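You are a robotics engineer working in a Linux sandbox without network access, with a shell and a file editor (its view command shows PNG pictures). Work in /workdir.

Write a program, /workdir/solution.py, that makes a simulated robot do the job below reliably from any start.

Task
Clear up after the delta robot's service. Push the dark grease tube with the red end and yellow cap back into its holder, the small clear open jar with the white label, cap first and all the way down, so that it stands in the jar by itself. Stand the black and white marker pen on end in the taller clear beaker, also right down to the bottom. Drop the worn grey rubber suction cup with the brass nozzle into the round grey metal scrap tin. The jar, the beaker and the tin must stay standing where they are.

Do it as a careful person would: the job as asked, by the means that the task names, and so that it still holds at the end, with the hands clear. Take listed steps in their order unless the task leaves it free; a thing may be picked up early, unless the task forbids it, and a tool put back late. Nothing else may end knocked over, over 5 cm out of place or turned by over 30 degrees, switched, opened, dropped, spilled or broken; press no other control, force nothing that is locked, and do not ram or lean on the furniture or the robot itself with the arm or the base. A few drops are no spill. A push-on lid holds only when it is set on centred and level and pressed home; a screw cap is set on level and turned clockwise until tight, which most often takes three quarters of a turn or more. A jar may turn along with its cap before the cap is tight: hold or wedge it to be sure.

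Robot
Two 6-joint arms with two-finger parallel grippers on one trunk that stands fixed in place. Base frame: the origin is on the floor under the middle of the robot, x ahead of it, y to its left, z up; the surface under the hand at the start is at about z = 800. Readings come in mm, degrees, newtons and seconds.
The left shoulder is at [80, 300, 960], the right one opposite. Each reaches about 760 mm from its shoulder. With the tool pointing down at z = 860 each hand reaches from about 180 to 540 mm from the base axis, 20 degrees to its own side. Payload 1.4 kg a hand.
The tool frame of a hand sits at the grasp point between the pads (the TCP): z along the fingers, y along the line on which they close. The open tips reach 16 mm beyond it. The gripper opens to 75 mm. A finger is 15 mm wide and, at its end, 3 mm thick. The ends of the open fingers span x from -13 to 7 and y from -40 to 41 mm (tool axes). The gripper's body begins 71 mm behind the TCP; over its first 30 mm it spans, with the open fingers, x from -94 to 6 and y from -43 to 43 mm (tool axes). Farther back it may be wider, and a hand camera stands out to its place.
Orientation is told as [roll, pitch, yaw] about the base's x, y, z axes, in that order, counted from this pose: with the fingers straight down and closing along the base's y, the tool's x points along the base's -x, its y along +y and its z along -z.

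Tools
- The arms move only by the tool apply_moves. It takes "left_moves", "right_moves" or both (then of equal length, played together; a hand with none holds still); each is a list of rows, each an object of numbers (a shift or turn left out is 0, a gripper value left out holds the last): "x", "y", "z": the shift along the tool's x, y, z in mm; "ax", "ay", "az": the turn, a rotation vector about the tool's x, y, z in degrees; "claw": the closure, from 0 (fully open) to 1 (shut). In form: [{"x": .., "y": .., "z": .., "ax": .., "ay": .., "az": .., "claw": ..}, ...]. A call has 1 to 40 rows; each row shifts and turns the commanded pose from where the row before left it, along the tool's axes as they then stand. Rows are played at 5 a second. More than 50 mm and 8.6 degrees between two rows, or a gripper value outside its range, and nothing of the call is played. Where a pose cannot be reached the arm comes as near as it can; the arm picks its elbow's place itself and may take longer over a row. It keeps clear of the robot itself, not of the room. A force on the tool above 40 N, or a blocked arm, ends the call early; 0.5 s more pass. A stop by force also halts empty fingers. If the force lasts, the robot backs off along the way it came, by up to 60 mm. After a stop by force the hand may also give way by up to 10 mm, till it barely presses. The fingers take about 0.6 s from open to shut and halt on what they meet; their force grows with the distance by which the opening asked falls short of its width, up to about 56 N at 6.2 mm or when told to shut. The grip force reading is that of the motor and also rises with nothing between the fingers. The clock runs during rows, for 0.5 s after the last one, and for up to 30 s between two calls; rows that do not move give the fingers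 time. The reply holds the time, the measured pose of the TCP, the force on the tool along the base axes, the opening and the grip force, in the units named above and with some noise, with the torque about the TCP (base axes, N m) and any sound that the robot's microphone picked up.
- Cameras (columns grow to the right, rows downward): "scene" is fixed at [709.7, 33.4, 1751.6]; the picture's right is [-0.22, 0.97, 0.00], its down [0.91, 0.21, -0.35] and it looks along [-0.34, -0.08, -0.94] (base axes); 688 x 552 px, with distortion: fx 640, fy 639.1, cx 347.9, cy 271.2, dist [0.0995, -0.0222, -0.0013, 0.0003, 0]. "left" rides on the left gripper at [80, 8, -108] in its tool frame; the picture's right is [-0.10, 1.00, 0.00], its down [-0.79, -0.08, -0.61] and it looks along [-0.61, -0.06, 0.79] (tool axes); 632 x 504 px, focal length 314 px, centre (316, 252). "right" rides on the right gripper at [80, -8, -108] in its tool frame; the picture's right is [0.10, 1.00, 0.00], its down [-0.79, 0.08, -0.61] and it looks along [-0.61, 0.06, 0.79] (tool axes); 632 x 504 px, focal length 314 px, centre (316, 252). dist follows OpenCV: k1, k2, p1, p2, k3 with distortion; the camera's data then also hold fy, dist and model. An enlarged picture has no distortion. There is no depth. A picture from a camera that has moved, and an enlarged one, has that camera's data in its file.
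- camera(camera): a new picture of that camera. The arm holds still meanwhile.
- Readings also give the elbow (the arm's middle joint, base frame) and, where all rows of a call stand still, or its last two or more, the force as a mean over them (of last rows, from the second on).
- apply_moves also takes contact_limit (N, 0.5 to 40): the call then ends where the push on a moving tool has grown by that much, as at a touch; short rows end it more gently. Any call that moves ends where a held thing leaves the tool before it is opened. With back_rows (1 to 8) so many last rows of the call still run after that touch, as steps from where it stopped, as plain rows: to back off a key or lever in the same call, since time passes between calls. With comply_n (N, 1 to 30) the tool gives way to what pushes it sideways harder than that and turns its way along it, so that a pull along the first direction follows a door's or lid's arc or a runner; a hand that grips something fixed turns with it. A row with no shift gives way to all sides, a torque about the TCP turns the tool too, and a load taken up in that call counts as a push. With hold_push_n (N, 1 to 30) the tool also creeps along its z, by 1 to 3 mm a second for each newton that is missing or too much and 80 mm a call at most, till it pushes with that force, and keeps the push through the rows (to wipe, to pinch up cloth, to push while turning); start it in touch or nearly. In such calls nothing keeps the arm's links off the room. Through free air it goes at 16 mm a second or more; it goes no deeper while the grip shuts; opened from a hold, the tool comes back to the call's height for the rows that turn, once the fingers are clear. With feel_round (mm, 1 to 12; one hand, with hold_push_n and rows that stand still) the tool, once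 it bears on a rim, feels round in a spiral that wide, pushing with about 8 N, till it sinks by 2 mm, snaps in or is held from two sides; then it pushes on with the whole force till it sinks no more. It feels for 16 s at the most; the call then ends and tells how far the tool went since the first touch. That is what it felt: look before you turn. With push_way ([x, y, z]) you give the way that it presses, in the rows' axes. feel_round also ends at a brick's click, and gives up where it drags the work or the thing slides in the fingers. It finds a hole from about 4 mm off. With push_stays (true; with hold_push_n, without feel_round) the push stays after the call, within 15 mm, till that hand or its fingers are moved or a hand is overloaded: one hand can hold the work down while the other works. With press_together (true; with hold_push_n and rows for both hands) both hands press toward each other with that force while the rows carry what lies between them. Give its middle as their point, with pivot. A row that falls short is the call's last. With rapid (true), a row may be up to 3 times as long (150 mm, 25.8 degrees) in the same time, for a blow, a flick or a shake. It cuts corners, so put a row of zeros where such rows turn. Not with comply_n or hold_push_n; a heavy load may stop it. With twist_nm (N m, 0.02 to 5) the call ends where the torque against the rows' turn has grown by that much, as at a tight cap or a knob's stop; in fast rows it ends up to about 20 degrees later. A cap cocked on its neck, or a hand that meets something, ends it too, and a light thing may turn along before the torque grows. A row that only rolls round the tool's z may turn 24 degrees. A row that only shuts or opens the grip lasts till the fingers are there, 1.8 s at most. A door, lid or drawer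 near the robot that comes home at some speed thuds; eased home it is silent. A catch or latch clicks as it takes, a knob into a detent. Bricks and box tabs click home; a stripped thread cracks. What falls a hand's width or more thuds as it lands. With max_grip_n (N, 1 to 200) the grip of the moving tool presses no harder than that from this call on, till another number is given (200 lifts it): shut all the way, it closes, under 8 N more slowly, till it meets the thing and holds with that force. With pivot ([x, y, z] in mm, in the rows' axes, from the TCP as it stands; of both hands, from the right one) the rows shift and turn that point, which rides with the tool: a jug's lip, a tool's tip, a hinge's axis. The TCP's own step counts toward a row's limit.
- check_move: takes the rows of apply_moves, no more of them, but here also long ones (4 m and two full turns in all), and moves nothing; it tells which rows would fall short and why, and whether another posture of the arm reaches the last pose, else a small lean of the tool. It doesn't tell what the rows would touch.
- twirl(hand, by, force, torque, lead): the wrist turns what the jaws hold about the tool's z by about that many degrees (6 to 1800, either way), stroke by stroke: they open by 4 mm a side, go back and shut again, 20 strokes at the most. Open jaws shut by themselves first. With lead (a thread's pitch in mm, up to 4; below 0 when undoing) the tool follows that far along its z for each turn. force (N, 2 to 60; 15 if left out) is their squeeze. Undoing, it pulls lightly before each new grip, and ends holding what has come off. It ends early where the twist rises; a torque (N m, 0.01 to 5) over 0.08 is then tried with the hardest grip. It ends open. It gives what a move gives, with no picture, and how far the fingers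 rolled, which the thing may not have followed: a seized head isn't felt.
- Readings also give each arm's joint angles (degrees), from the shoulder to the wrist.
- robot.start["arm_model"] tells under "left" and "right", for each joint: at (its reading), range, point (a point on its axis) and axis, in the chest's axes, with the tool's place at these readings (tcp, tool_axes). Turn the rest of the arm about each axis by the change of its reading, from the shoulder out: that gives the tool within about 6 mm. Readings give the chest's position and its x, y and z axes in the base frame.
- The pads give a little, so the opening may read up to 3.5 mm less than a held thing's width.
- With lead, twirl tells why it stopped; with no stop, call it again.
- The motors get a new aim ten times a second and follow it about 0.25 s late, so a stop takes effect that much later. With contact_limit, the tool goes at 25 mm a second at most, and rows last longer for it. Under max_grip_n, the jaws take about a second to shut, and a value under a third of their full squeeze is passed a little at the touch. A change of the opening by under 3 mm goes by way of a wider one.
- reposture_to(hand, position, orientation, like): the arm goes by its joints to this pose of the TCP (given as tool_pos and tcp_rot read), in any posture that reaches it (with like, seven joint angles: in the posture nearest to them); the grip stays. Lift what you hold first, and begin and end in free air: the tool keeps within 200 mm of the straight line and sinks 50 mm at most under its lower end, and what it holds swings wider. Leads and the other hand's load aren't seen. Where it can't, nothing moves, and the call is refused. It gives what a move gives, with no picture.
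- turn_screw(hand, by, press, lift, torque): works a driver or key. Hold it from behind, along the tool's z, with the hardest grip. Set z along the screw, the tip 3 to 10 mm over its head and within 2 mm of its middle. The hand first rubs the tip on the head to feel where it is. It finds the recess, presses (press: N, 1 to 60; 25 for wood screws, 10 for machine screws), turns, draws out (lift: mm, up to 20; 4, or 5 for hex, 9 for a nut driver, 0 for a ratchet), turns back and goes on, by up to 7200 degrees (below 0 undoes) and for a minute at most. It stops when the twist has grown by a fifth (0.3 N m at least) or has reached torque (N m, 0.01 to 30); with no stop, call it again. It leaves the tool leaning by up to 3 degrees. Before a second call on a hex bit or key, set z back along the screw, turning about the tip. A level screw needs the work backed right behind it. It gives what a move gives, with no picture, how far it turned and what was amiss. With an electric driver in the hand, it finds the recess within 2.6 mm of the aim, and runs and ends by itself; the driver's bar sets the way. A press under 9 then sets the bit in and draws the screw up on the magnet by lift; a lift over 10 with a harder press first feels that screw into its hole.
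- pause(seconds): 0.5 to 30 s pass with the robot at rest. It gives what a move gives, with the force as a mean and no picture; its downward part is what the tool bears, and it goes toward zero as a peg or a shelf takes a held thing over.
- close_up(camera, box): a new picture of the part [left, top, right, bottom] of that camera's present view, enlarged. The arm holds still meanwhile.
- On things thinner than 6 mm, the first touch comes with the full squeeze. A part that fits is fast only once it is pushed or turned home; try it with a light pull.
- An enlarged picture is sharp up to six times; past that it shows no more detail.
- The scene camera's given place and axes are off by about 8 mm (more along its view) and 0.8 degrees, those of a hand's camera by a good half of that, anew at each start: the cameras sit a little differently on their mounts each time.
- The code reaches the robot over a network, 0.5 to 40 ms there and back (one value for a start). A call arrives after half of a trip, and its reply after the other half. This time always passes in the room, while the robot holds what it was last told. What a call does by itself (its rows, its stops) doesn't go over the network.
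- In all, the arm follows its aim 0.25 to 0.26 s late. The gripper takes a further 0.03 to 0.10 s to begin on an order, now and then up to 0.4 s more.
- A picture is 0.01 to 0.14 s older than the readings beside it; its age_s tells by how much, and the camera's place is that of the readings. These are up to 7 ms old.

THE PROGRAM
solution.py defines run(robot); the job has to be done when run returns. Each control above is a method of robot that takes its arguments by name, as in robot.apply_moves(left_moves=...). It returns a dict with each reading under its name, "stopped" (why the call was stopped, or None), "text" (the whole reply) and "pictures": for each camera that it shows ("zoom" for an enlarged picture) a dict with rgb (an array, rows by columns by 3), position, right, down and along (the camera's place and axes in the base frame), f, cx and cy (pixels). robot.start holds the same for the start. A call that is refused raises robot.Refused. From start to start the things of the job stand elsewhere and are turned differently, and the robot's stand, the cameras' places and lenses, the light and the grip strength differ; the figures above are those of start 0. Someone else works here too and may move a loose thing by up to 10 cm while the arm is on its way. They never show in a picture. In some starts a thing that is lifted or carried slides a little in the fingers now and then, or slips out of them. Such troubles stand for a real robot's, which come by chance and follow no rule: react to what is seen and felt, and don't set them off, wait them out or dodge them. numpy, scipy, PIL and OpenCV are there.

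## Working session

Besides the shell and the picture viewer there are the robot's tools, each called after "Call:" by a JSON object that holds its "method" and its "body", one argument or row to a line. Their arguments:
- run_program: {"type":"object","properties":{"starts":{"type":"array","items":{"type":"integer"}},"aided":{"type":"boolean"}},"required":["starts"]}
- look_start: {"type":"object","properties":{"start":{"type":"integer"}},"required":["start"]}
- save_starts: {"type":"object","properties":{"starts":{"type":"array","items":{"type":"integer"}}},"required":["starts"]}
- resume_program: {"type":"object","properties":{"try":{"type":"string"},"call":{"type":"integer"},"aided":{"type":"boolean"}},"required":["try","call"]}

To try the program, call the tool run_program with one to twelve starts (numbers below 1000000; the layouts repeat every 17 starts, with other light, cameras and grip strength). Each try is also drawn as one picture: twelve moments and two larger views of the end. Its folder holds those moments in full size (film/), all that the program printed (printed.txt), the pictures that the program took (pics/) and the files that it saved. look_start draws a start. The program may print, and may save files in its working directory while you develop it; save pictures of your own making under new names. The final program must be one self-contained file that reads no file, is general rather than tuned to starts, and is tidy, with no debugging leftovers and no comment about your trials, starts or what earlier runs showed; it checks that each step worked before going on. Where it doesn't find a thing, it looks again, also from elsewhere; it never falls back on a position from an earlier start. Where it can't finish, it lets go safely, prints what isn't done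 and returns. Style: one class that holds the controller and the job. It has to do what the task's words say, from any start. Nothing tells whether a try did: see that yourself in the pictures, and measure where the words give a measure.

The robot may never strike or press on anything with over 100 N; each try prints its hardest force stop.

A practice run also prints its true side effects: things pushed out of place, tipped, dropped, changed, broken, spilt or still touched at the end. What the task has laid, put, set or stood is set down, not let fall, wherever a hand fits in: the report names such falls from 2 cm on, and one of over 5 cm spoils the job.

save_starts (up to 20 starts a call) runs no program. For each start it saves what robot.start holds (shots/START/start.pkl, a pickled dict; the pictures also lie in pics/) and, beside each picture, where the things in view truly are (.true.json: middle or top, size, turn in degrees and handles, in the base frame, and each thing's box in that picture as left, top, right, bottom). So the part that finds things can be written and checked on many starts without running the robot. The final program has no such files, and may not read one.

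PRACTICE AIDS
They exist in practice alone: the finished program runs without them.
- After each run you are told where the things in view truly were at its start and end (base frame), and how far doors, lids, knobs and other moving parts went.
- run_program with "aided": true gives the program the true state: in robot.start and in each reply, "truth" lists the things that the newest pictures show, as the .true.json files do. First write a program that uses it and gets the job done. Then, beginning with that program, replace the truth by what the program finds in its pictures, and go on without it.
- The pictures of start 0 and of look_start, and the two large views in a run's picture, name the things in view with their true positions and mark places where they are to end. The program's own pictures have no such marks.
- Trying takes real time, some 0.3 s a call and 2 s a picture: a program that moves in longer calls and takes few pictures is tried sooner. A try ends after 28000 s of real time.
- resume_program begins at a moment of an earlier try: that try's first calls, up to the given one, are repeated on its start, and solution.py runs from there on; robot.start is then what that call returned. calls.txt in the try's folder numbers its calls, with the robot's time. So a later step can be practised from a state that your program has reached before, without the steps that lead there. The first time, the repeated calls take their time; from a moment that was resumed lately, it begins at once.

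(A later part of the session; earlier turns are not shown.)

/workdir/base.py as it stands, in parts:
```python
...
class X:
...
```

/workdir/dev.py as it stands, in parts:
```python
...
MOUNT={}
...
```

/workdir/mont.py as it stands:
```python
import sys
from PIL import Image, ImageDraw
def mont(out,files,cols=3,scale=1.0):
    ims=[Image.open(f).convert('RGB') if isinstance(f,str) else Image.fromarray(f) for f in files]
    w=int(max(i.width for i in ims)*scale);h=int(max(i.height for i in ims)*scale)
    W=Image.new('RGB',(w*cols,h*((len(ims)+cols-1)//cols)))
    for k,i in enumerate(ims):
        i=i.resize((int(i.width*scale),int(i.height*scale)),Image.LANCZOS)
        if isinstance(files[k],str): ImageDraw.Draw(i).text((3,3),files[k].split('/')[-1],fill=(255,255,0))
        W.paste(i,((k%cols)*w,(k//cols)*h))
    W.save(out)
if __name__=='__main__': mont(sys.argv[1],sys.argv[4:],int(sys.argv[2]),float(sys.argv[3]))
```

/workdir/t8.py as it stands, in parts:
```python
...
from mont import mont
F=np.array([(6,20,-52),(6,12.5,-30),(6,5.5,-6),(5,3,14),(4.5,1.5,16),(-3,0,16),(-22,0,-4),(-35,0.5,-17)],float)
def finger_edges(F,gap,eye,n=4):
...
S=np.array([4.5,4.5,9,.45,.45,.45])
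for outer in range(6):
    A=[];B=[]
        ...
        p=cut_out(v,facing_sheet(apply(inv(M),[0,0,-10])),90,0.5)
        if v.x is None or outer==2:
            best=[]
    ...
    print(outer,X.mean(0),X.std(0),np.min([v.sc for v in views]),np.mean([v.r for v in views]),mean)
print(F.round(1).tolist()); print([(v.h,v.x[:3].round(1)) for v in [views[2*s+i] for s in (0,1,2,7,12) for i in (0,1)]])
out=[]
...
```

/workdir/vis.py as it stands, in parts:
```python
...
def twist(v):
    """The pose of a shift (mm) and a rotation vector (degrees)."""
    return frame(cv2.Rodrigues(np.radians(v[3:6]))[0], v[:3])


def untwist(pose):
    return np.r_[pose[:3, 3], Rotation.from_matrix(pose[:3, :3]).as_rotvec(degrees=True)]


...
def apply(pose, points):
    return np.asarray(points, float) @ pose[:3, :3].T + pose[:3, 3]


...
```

```bash
cd /workdir; python3 - <<'E'
import json,glob
for s in range(17):
    t=json.load(open(glob.glob(f'shots/{s}/pics/*scene.true.json')[0]))
    t=t if isinstance(t,list) else t.get('things',t)
    d={x['name']:x for x in t}
    print(s,' '.join(f"{k.split()[-1]}:{[round(v) for v in d[k]['centre'][:2]]}/{round(d[k]['yaw'])}" for k in ['grease tube','nut jar','marker pen','water beaker','worn suction cup','scrap tin'] if k in d))
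print(json.dumps(t)[:3000])
E
```

```text
0 tube:[420, 150]/-90 jar:[480, 20]/-90 pen:[370, -120]/-90 beaker:[506, -97]/136 cup:[551, -209]/54 tin:[653, -75]/-160
1 tube:[420, 200]/-90 jar:[480, 70]/-90 pen:[370, -70]/-90 beaker:[569, -111]/-166 cup:[473, -233]/51 tin:[719, -103]/-131
2 tube:[420, 200]/-90 jar:[480, 70]/-90 pen:[370, -70]/-90 beaker:[473, -95]/72 cup:[562, -187]/107 tin:[630, 42]/1
3 tube:[420, 200]/-90 jar:[480, 70]/-90 pen:[370, -70]/-90 beaker:[476, -103]/61 cup:[579, -135]/-68 tin:[683, -10]/-148
4 tube:[420, 200]/-90 jar:[480, 70]/-90 pen:[370, -70]/-90 beaker:[473, -85]/-157 cup:[526, -177]/81 tin:[641, -113]/-102
5 tube:[420, 200]/-90 jar:[480, 70]/-90 pen:[370, -70]/-90 beaker:[595, -22]/-52 cup:[568, -163]/-99 tin:[728, -80]/142
6 tube:[420, 200]/-90 jar:[480, 70]/-90 pen:[370, -70]/-90 beaker:[511, -40]/8 cup:[597, -211]/-100 tin:[685, -67]/9
7 tube:[420, 250]/-90 jar:[480, 120]/-90 pen:[370, -20]/-90 beaker:[609, -103]/22 cup:[519, -153]/87 tin:[592, 58]/105
8 tube:[420, 250]/-90 jar:[480, 120]/-90 pen:[370, -20]/-90 beaker:[577, -124]/-123 cup:[478, -81]/115 tin:[579, 2]/-174
9 tube:[420, 200]/-90 jar:[480, 70]/-90 pen:[370, -70]/-90 beaker:[515, -52]/-81 cup:[508, -186]/-127 tin:[663, -55]/-60
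10 tube:[420, 200]/-90 jar:[480, 70]/-90 pen:[370, -70]/-90 beaker:[509, -33]/-69 cup:[531, -172]/27 tin:[708, -92]/-41
11 tube:[420, 250]/-90 jar:[480, 120]/-90 pen:[370, -20]/-90 beaker:[598, -120]/-50 cup:[480, -153]/41 tin:[647, 42]/-83
12 tube:[420, 200]/-90 jar:[480, 70]/-90 pen:[370, -70]/-90 beaker:[527, -23]/8 cup:[549, -162]/-152 tin:[697, -98]/7
13 tube:[470, 200]/-90 jar:[530, 70]/-90 pen:[420, -70]/-90 beaker:[576, -35]/-43 cup:[584, -180]/51 tin:[711, -36]/-46
14 tube:[420, 200]/-90 jar:[480, 70]/-90 pen:[370, -70]/-90 beaker:[479, -96]/101 cup:[539, -204]/130 tin:[616, -93]/4
15 tube:[420, 250]/-90 jar:[480, 120]/-90 pen:[370, -20]/-90 beaker:[480, 4]/67 cup:[546, -134]/-4 tin:[699, -31]/68
16 tube:[420, 200]/-90 jar:[480, 70]/-90 pen:[370, -70]/-90 beaker:[519, -67]/26 cup:[515, -201]/109 tin:[713, -83]/61
[{"name": "grease tube", "centre": [420.0, 200.0, 875.0], "size": [48.0, 31.0, 150.0], "yaw": -90.0, "tilt": 0, "foot_top_z": [800.0, 950.0], "box": [468, 258, 515, 283]}, {"name": "nut jar", "centre": [480.0, 70.0, 834.0], "size": [72.0, 72.0, 68.0], "yaw": -90.0, "tilt": 0, "foot_top_z": [800.0, 868.0], "box": [376, 278, 421, 324]}, {"name": "worn suction cup", "centre": [515.0, -201.0, 823.0], "size": [52.0, 52.0, 46.0], "yaw": 109.0, "tilt": 0, "foot_top_z": [800.0, 846.0], "box": [218, 291, 250, 323]}, {"name": "scrap tin", "centre": [713.0, -83.0, 830.0], "size": [90.0, 88.0, 60.0], "yaw": 61.0, "tilt": 0, "foot_top_z": [800.0, 860.0], "box": [257, 409, 317, 472]}, {"name": "marker pen", "centre": [370.0, -70.0, 809.0], "size": [135.0, 20.0, 18.0], "yaw": -90.0, "tilt": 0, "foot_top_z": [800.0, 818.0], "box": [281, 220, 361, 239]}, {"name": "water beaker", "centre": [519.0, -67.0, 850.0], "size": [76.0, 74.0, 100.0], "yaw": 26.0, "tilt": 0, "foot_top_z":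 [800.0, 900.0], "box": [285, 288, 335, 338]}, {"name": "down key", "centre": [538.0, -292.0, 867.0], "handles": [[538.0, -292.0, 872.0]], "moves": "slides", "axis": [0.0, 0.0, -1.0], "now": -0.0, "shut_open": [0.0, 4.0], "box": [158, 305, 174, 320]}, {"name": "out key", "centre": [530.0, -385.0, 867.0], "handles": [[530.0, -385.0, 872.0]], "moves": "slides", "axis": [0.0, 0.0, -1.0], "now": -0.0, "shut_open": [0.0, 4.0], "box": [98, 296, 113, 309]}, {"name": "jog-left key", "centre": [574.0, -342.0, 867.0], "handles": [[574.0, -342.0, 872.0]], "moves": "slides", "axis": [0.0, 0.0, -1.0], "now": -0.0, "shut_open": [0.0, 4.0], "box": [122, 326, 139, 340]}, {"name": "up key", "centre": [608.0, -292.0, 867.0], "handles": [[608.0, -292.0, 872.0]], "moves": "slides", "axis": [0.0, 0.0, -1.0], "now": -0.0, "shut_open": [0.0, 4.0], "box": [152, 351, 167, 365]}, {"name": "red reject tray", "centre": [590.0, 350.0, 815.0], "size": [135.0, 190.0, 30.0], "yaw": -93.0, "tilt": 0, "foot_top_z": [800.0, 830.0], "box": [517, 320, 623, 457]}, {"name": "jog-right key", "centre": [574.0, -428.0, 867.0], "handles": [[574.0, -428.0, 872.0]], "moves": "slides", "axis": [0.0, 0.0, -1.0], "now": -0.0, "shut_open": [0.0, 4.0], "box": [64, 320, 81, 335]}, {"name": "home key", "centre": [538.0, -480.0, 867.0], "handles": [[538.0, -480.0, 872.0]], "moves": "slides", "axis": [0.0, 0.0, -1.0], "now": -0.0, "shut_open": [0.0, 4.0], "box": [34, 294, 52, 309]}, {"name": "in key", "centre": [616.0, -385.0, 867.0], "handles": [[616.0, -385.0, 872.0]], "moves": "slides", "axis": [0.0, 0.0, -1.0], "now": -0.0, "shut_open": [0.0, 4.0], "box": [89, 350, 106, 365]}, {"name": "sample tile", "centre": [590.0, 185.0, 809.0], "size": [105.0, 160.0, 11.0], "yaw": -89.0, "tilt": 0, "foot_top_z": [804.0, 815.0], "box":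 [427, 324, 498, 429]}, {"name": "blue tile tray", "centre": [590.0, 185.0, 815.0], "size": [135.0, 190.0, 30.0], "yaw": -88.0, "tilt": 0, "foot_top_z": [800.0, 830.0], "box": [418, 312, 512, 442]}]
```

```bash
cd /workdir; python3 mont.py tmp/a.png 3 0.75 runs/004_start0/pics/003_left.png runs/004_start0/pics/008_left.png runs/004_start0/pics/017_right.png runs/004_start0/pics/025_right.png runs/004_start0/pics/029_right.png runs/004_start0/pics/044_right.png; cat runs/004_start0/calls.txt | cut -c1-200 | head -20
```

```text
1 1.4 s apply_moves
2 3.1 s apply_moves
3 3.1 s camera
4 3.1 s close_up
5 4.2 s apply_moves
6 6.0 s apply_moves
7 6.0 s camera
8 6.0 s close_up
9 6.0 s camera
10 6.1 s close_up
11 7.8 s apply_moves
12 9.3 s apply_moves
13 10.6 s apply_moves
14 12.2 s apply_moves
15 12.2 s camera
16 12.2 s close_up
17 12.2 s camera
18 12.2 s close_up
19 12.3 s camera
20 12.3 s close_up
```

View /workdir/tmp/a.png

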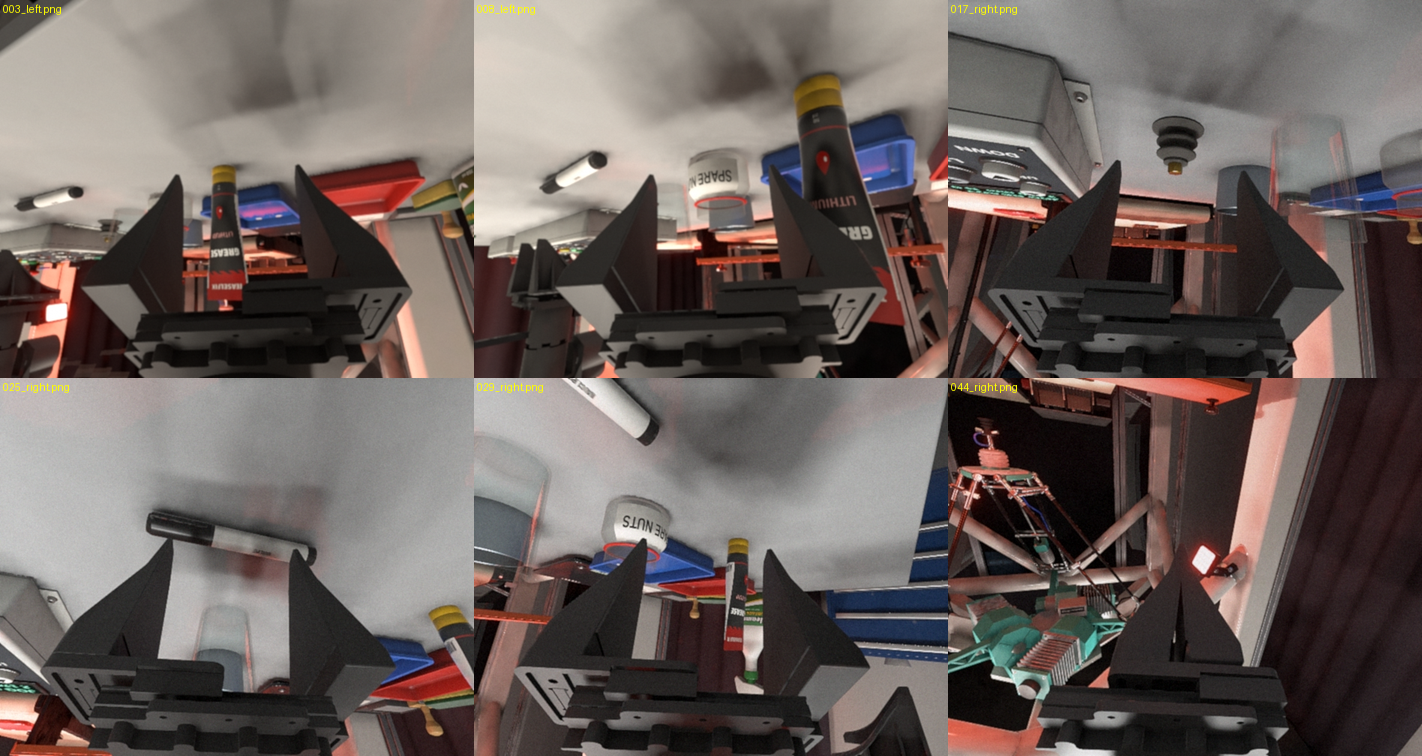

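View /workdir/runs/004_start0/film.png

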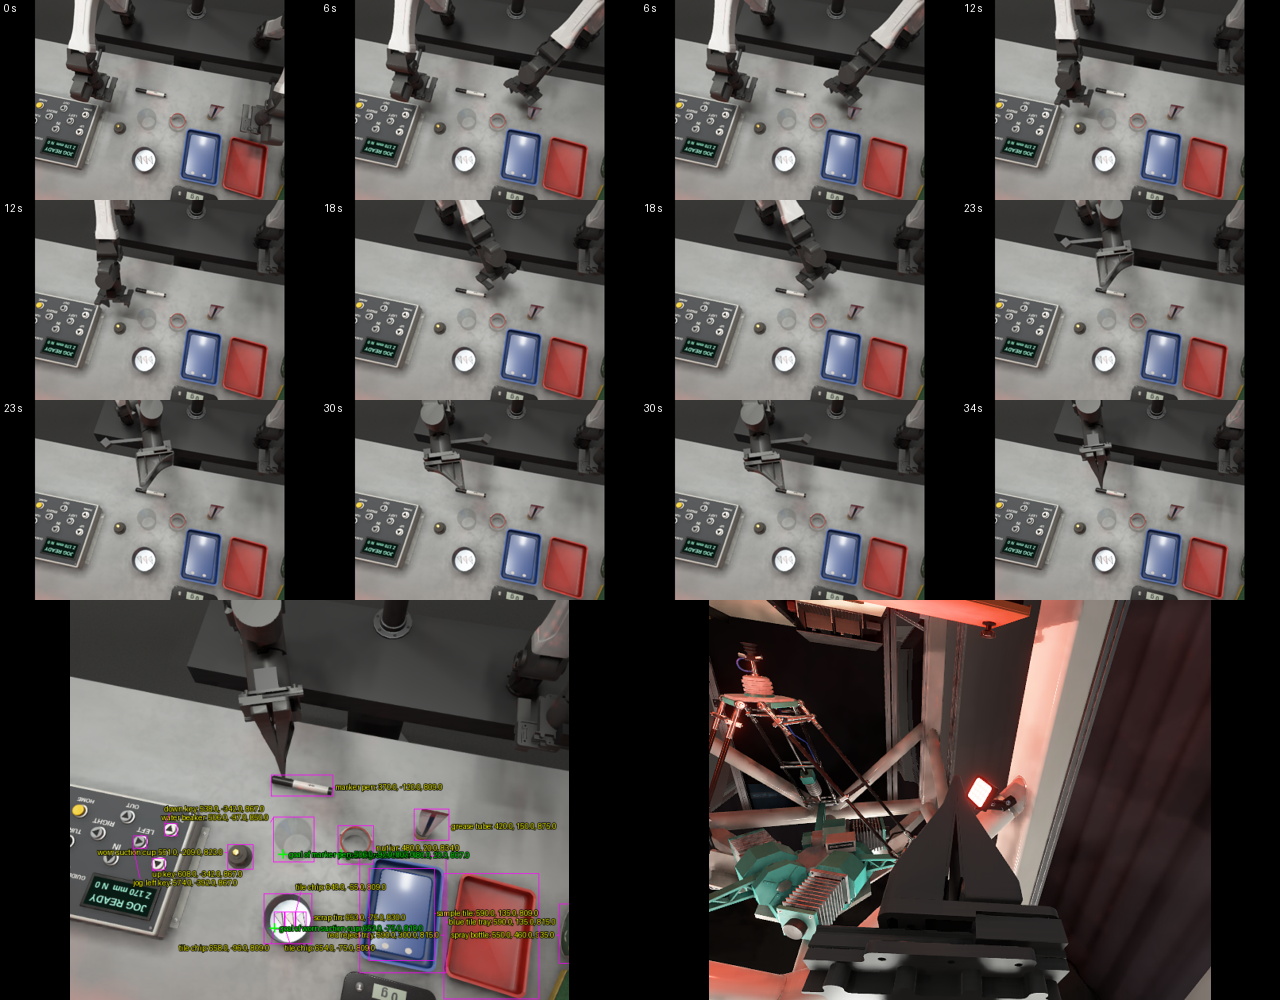

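```bash
cd /workdir; python3 - <<'E'
s=open('t8.py').read()
s=s.replace("F=np.array([(6,20,-52),(6,12.5,-30),(6,5.5,-6),(5,3,14),(4.5,1.5,16),(-3,0,16),(-22,0,-4),(-35,0.5,-17)],float)","F=np.array([[6.1,21.7,-52],[6.1,12.4,-28.8],[5.1,7.0,-12.7],[5.2,2.5,14.3],[4.4,0.2,15.1],[-6.1,0,14.8],[-20.2,-0.2,-2.4],[-33.9,0.8,-17.2]])")
s=s.replace("for outer in range(6)","for outer in range(8)").replace("if v.x is None or outer==2","if v.x is None")
s=s.replace("print(F.round(1).tolist());","""    m=X.mean(0); G=np.mean([untwist(MOUNT[h]@inv(MOUNT[h]@twist(m))) for h in MOUNT],0)*[1,0,1,0,1,0]
    if outer<7:
        F=apply(twist(G),F)
        for v in views: v.x=untwist(inv(MOUNT[v.h])@twist(G)@MOUNT[v.h]@twist(v.x))
print(F.round(1).tolist());""")
open('t8b.py','w').write(s)
E
time python3 t8b.py
```

```text
0 [ 0.6   2.75  1.22  0.58  0.   -0.01] [2.39 2.58 5.72 0.25 0.16 0.27] 0.7928593765831558 0.04753958093662456 [-2.89  0.57 -0.71]
1 [ 0.63  0.05  0.03  0.02 -0.01 -0.01] [2.45 2.6  5.71 0.21 0.16 0.26] 0.7899071246587218 0.039040506866958216 [-0.02  0.59 -0.01]
2 [ 0.63  0.01  0.01  0.   -0.01 -0.01] [2.45 2.6  5.71 0.21 0.16 0.26] 0.7913713593804091 0.037735528752572 [ 0.03  0.59 -0.  ]
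3 [ 0.64  0.01  0.    0.   -0.01 -0.01] [2.46 2.61 5.71 0.21 0.15 0.26] 0.7916450731260721 0.03799932504324993 [ 0.03  0.6  -0.  ]
4 [ 0.64  0.01  0.    0.   -0.01 -0.01] [2.46 2.61 5.71 0.2  0.15 0.26] 0.7900942156640587 0.03723718962800142 [ 0.03  0.6  -0.  ]
5 [ 0.64  0.    0.    0.   -0.01 -0.01] [2.47 2.62 5.71 0.2  0.15 0.26] 0.7869725037202081 0.03625494900041084 [ 0.03  0.6  -0.  ]
6 [ 0.64  0.    0.    0.   -0.01 -0.01] [2.47 2.62 5.71 0.2  0.15 0.26] 0.7832166844092188 0.03628415683594448 [ 0.03  0.6  -0.  ]
7 [ 0.64  0.   -0.    0.   -0.01 -0.01] [2.47 2.61 5.71 0.2  0.15 0.26] 0.7819900587495869 0.03711395560441084 [ 0.03  0.6  -0.  ]
[[8.5, 21.9, -52.2], [7.9, 12.9, -29.0], [7.2, 7.0, -13.0], [6.9, 2.4, 14.5], [5.9, 0.0, 14.7], [-4.0, -0.2, 14.0], [-16.7, -0.4, -1.4], [-31.7, 0.7, -17.8]]
[('left', array([-0.3, -4.1, -9.2])), ('right', array([ 2.7, -2.6, -3.5])), ('left', array([3.8, 2.8, 0. ])), ('right', array([1. , 2.9, 4.4])), ('left', array([ 1.4, -0.5, -2.3])), ('right', array([ 0.9,  1.8, -3.7])), ('left', array([-1.2, -1.7, -0.3])), ('right', array([ 4.3,  4.4, -3.1])), ('left', array([-2.2, -5.5,  3.9])), ('right', array([ -0.9,   1.3, -10.9]))]
real	0m25.349s
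user	0m24.269s
sys	0m1.890s
```

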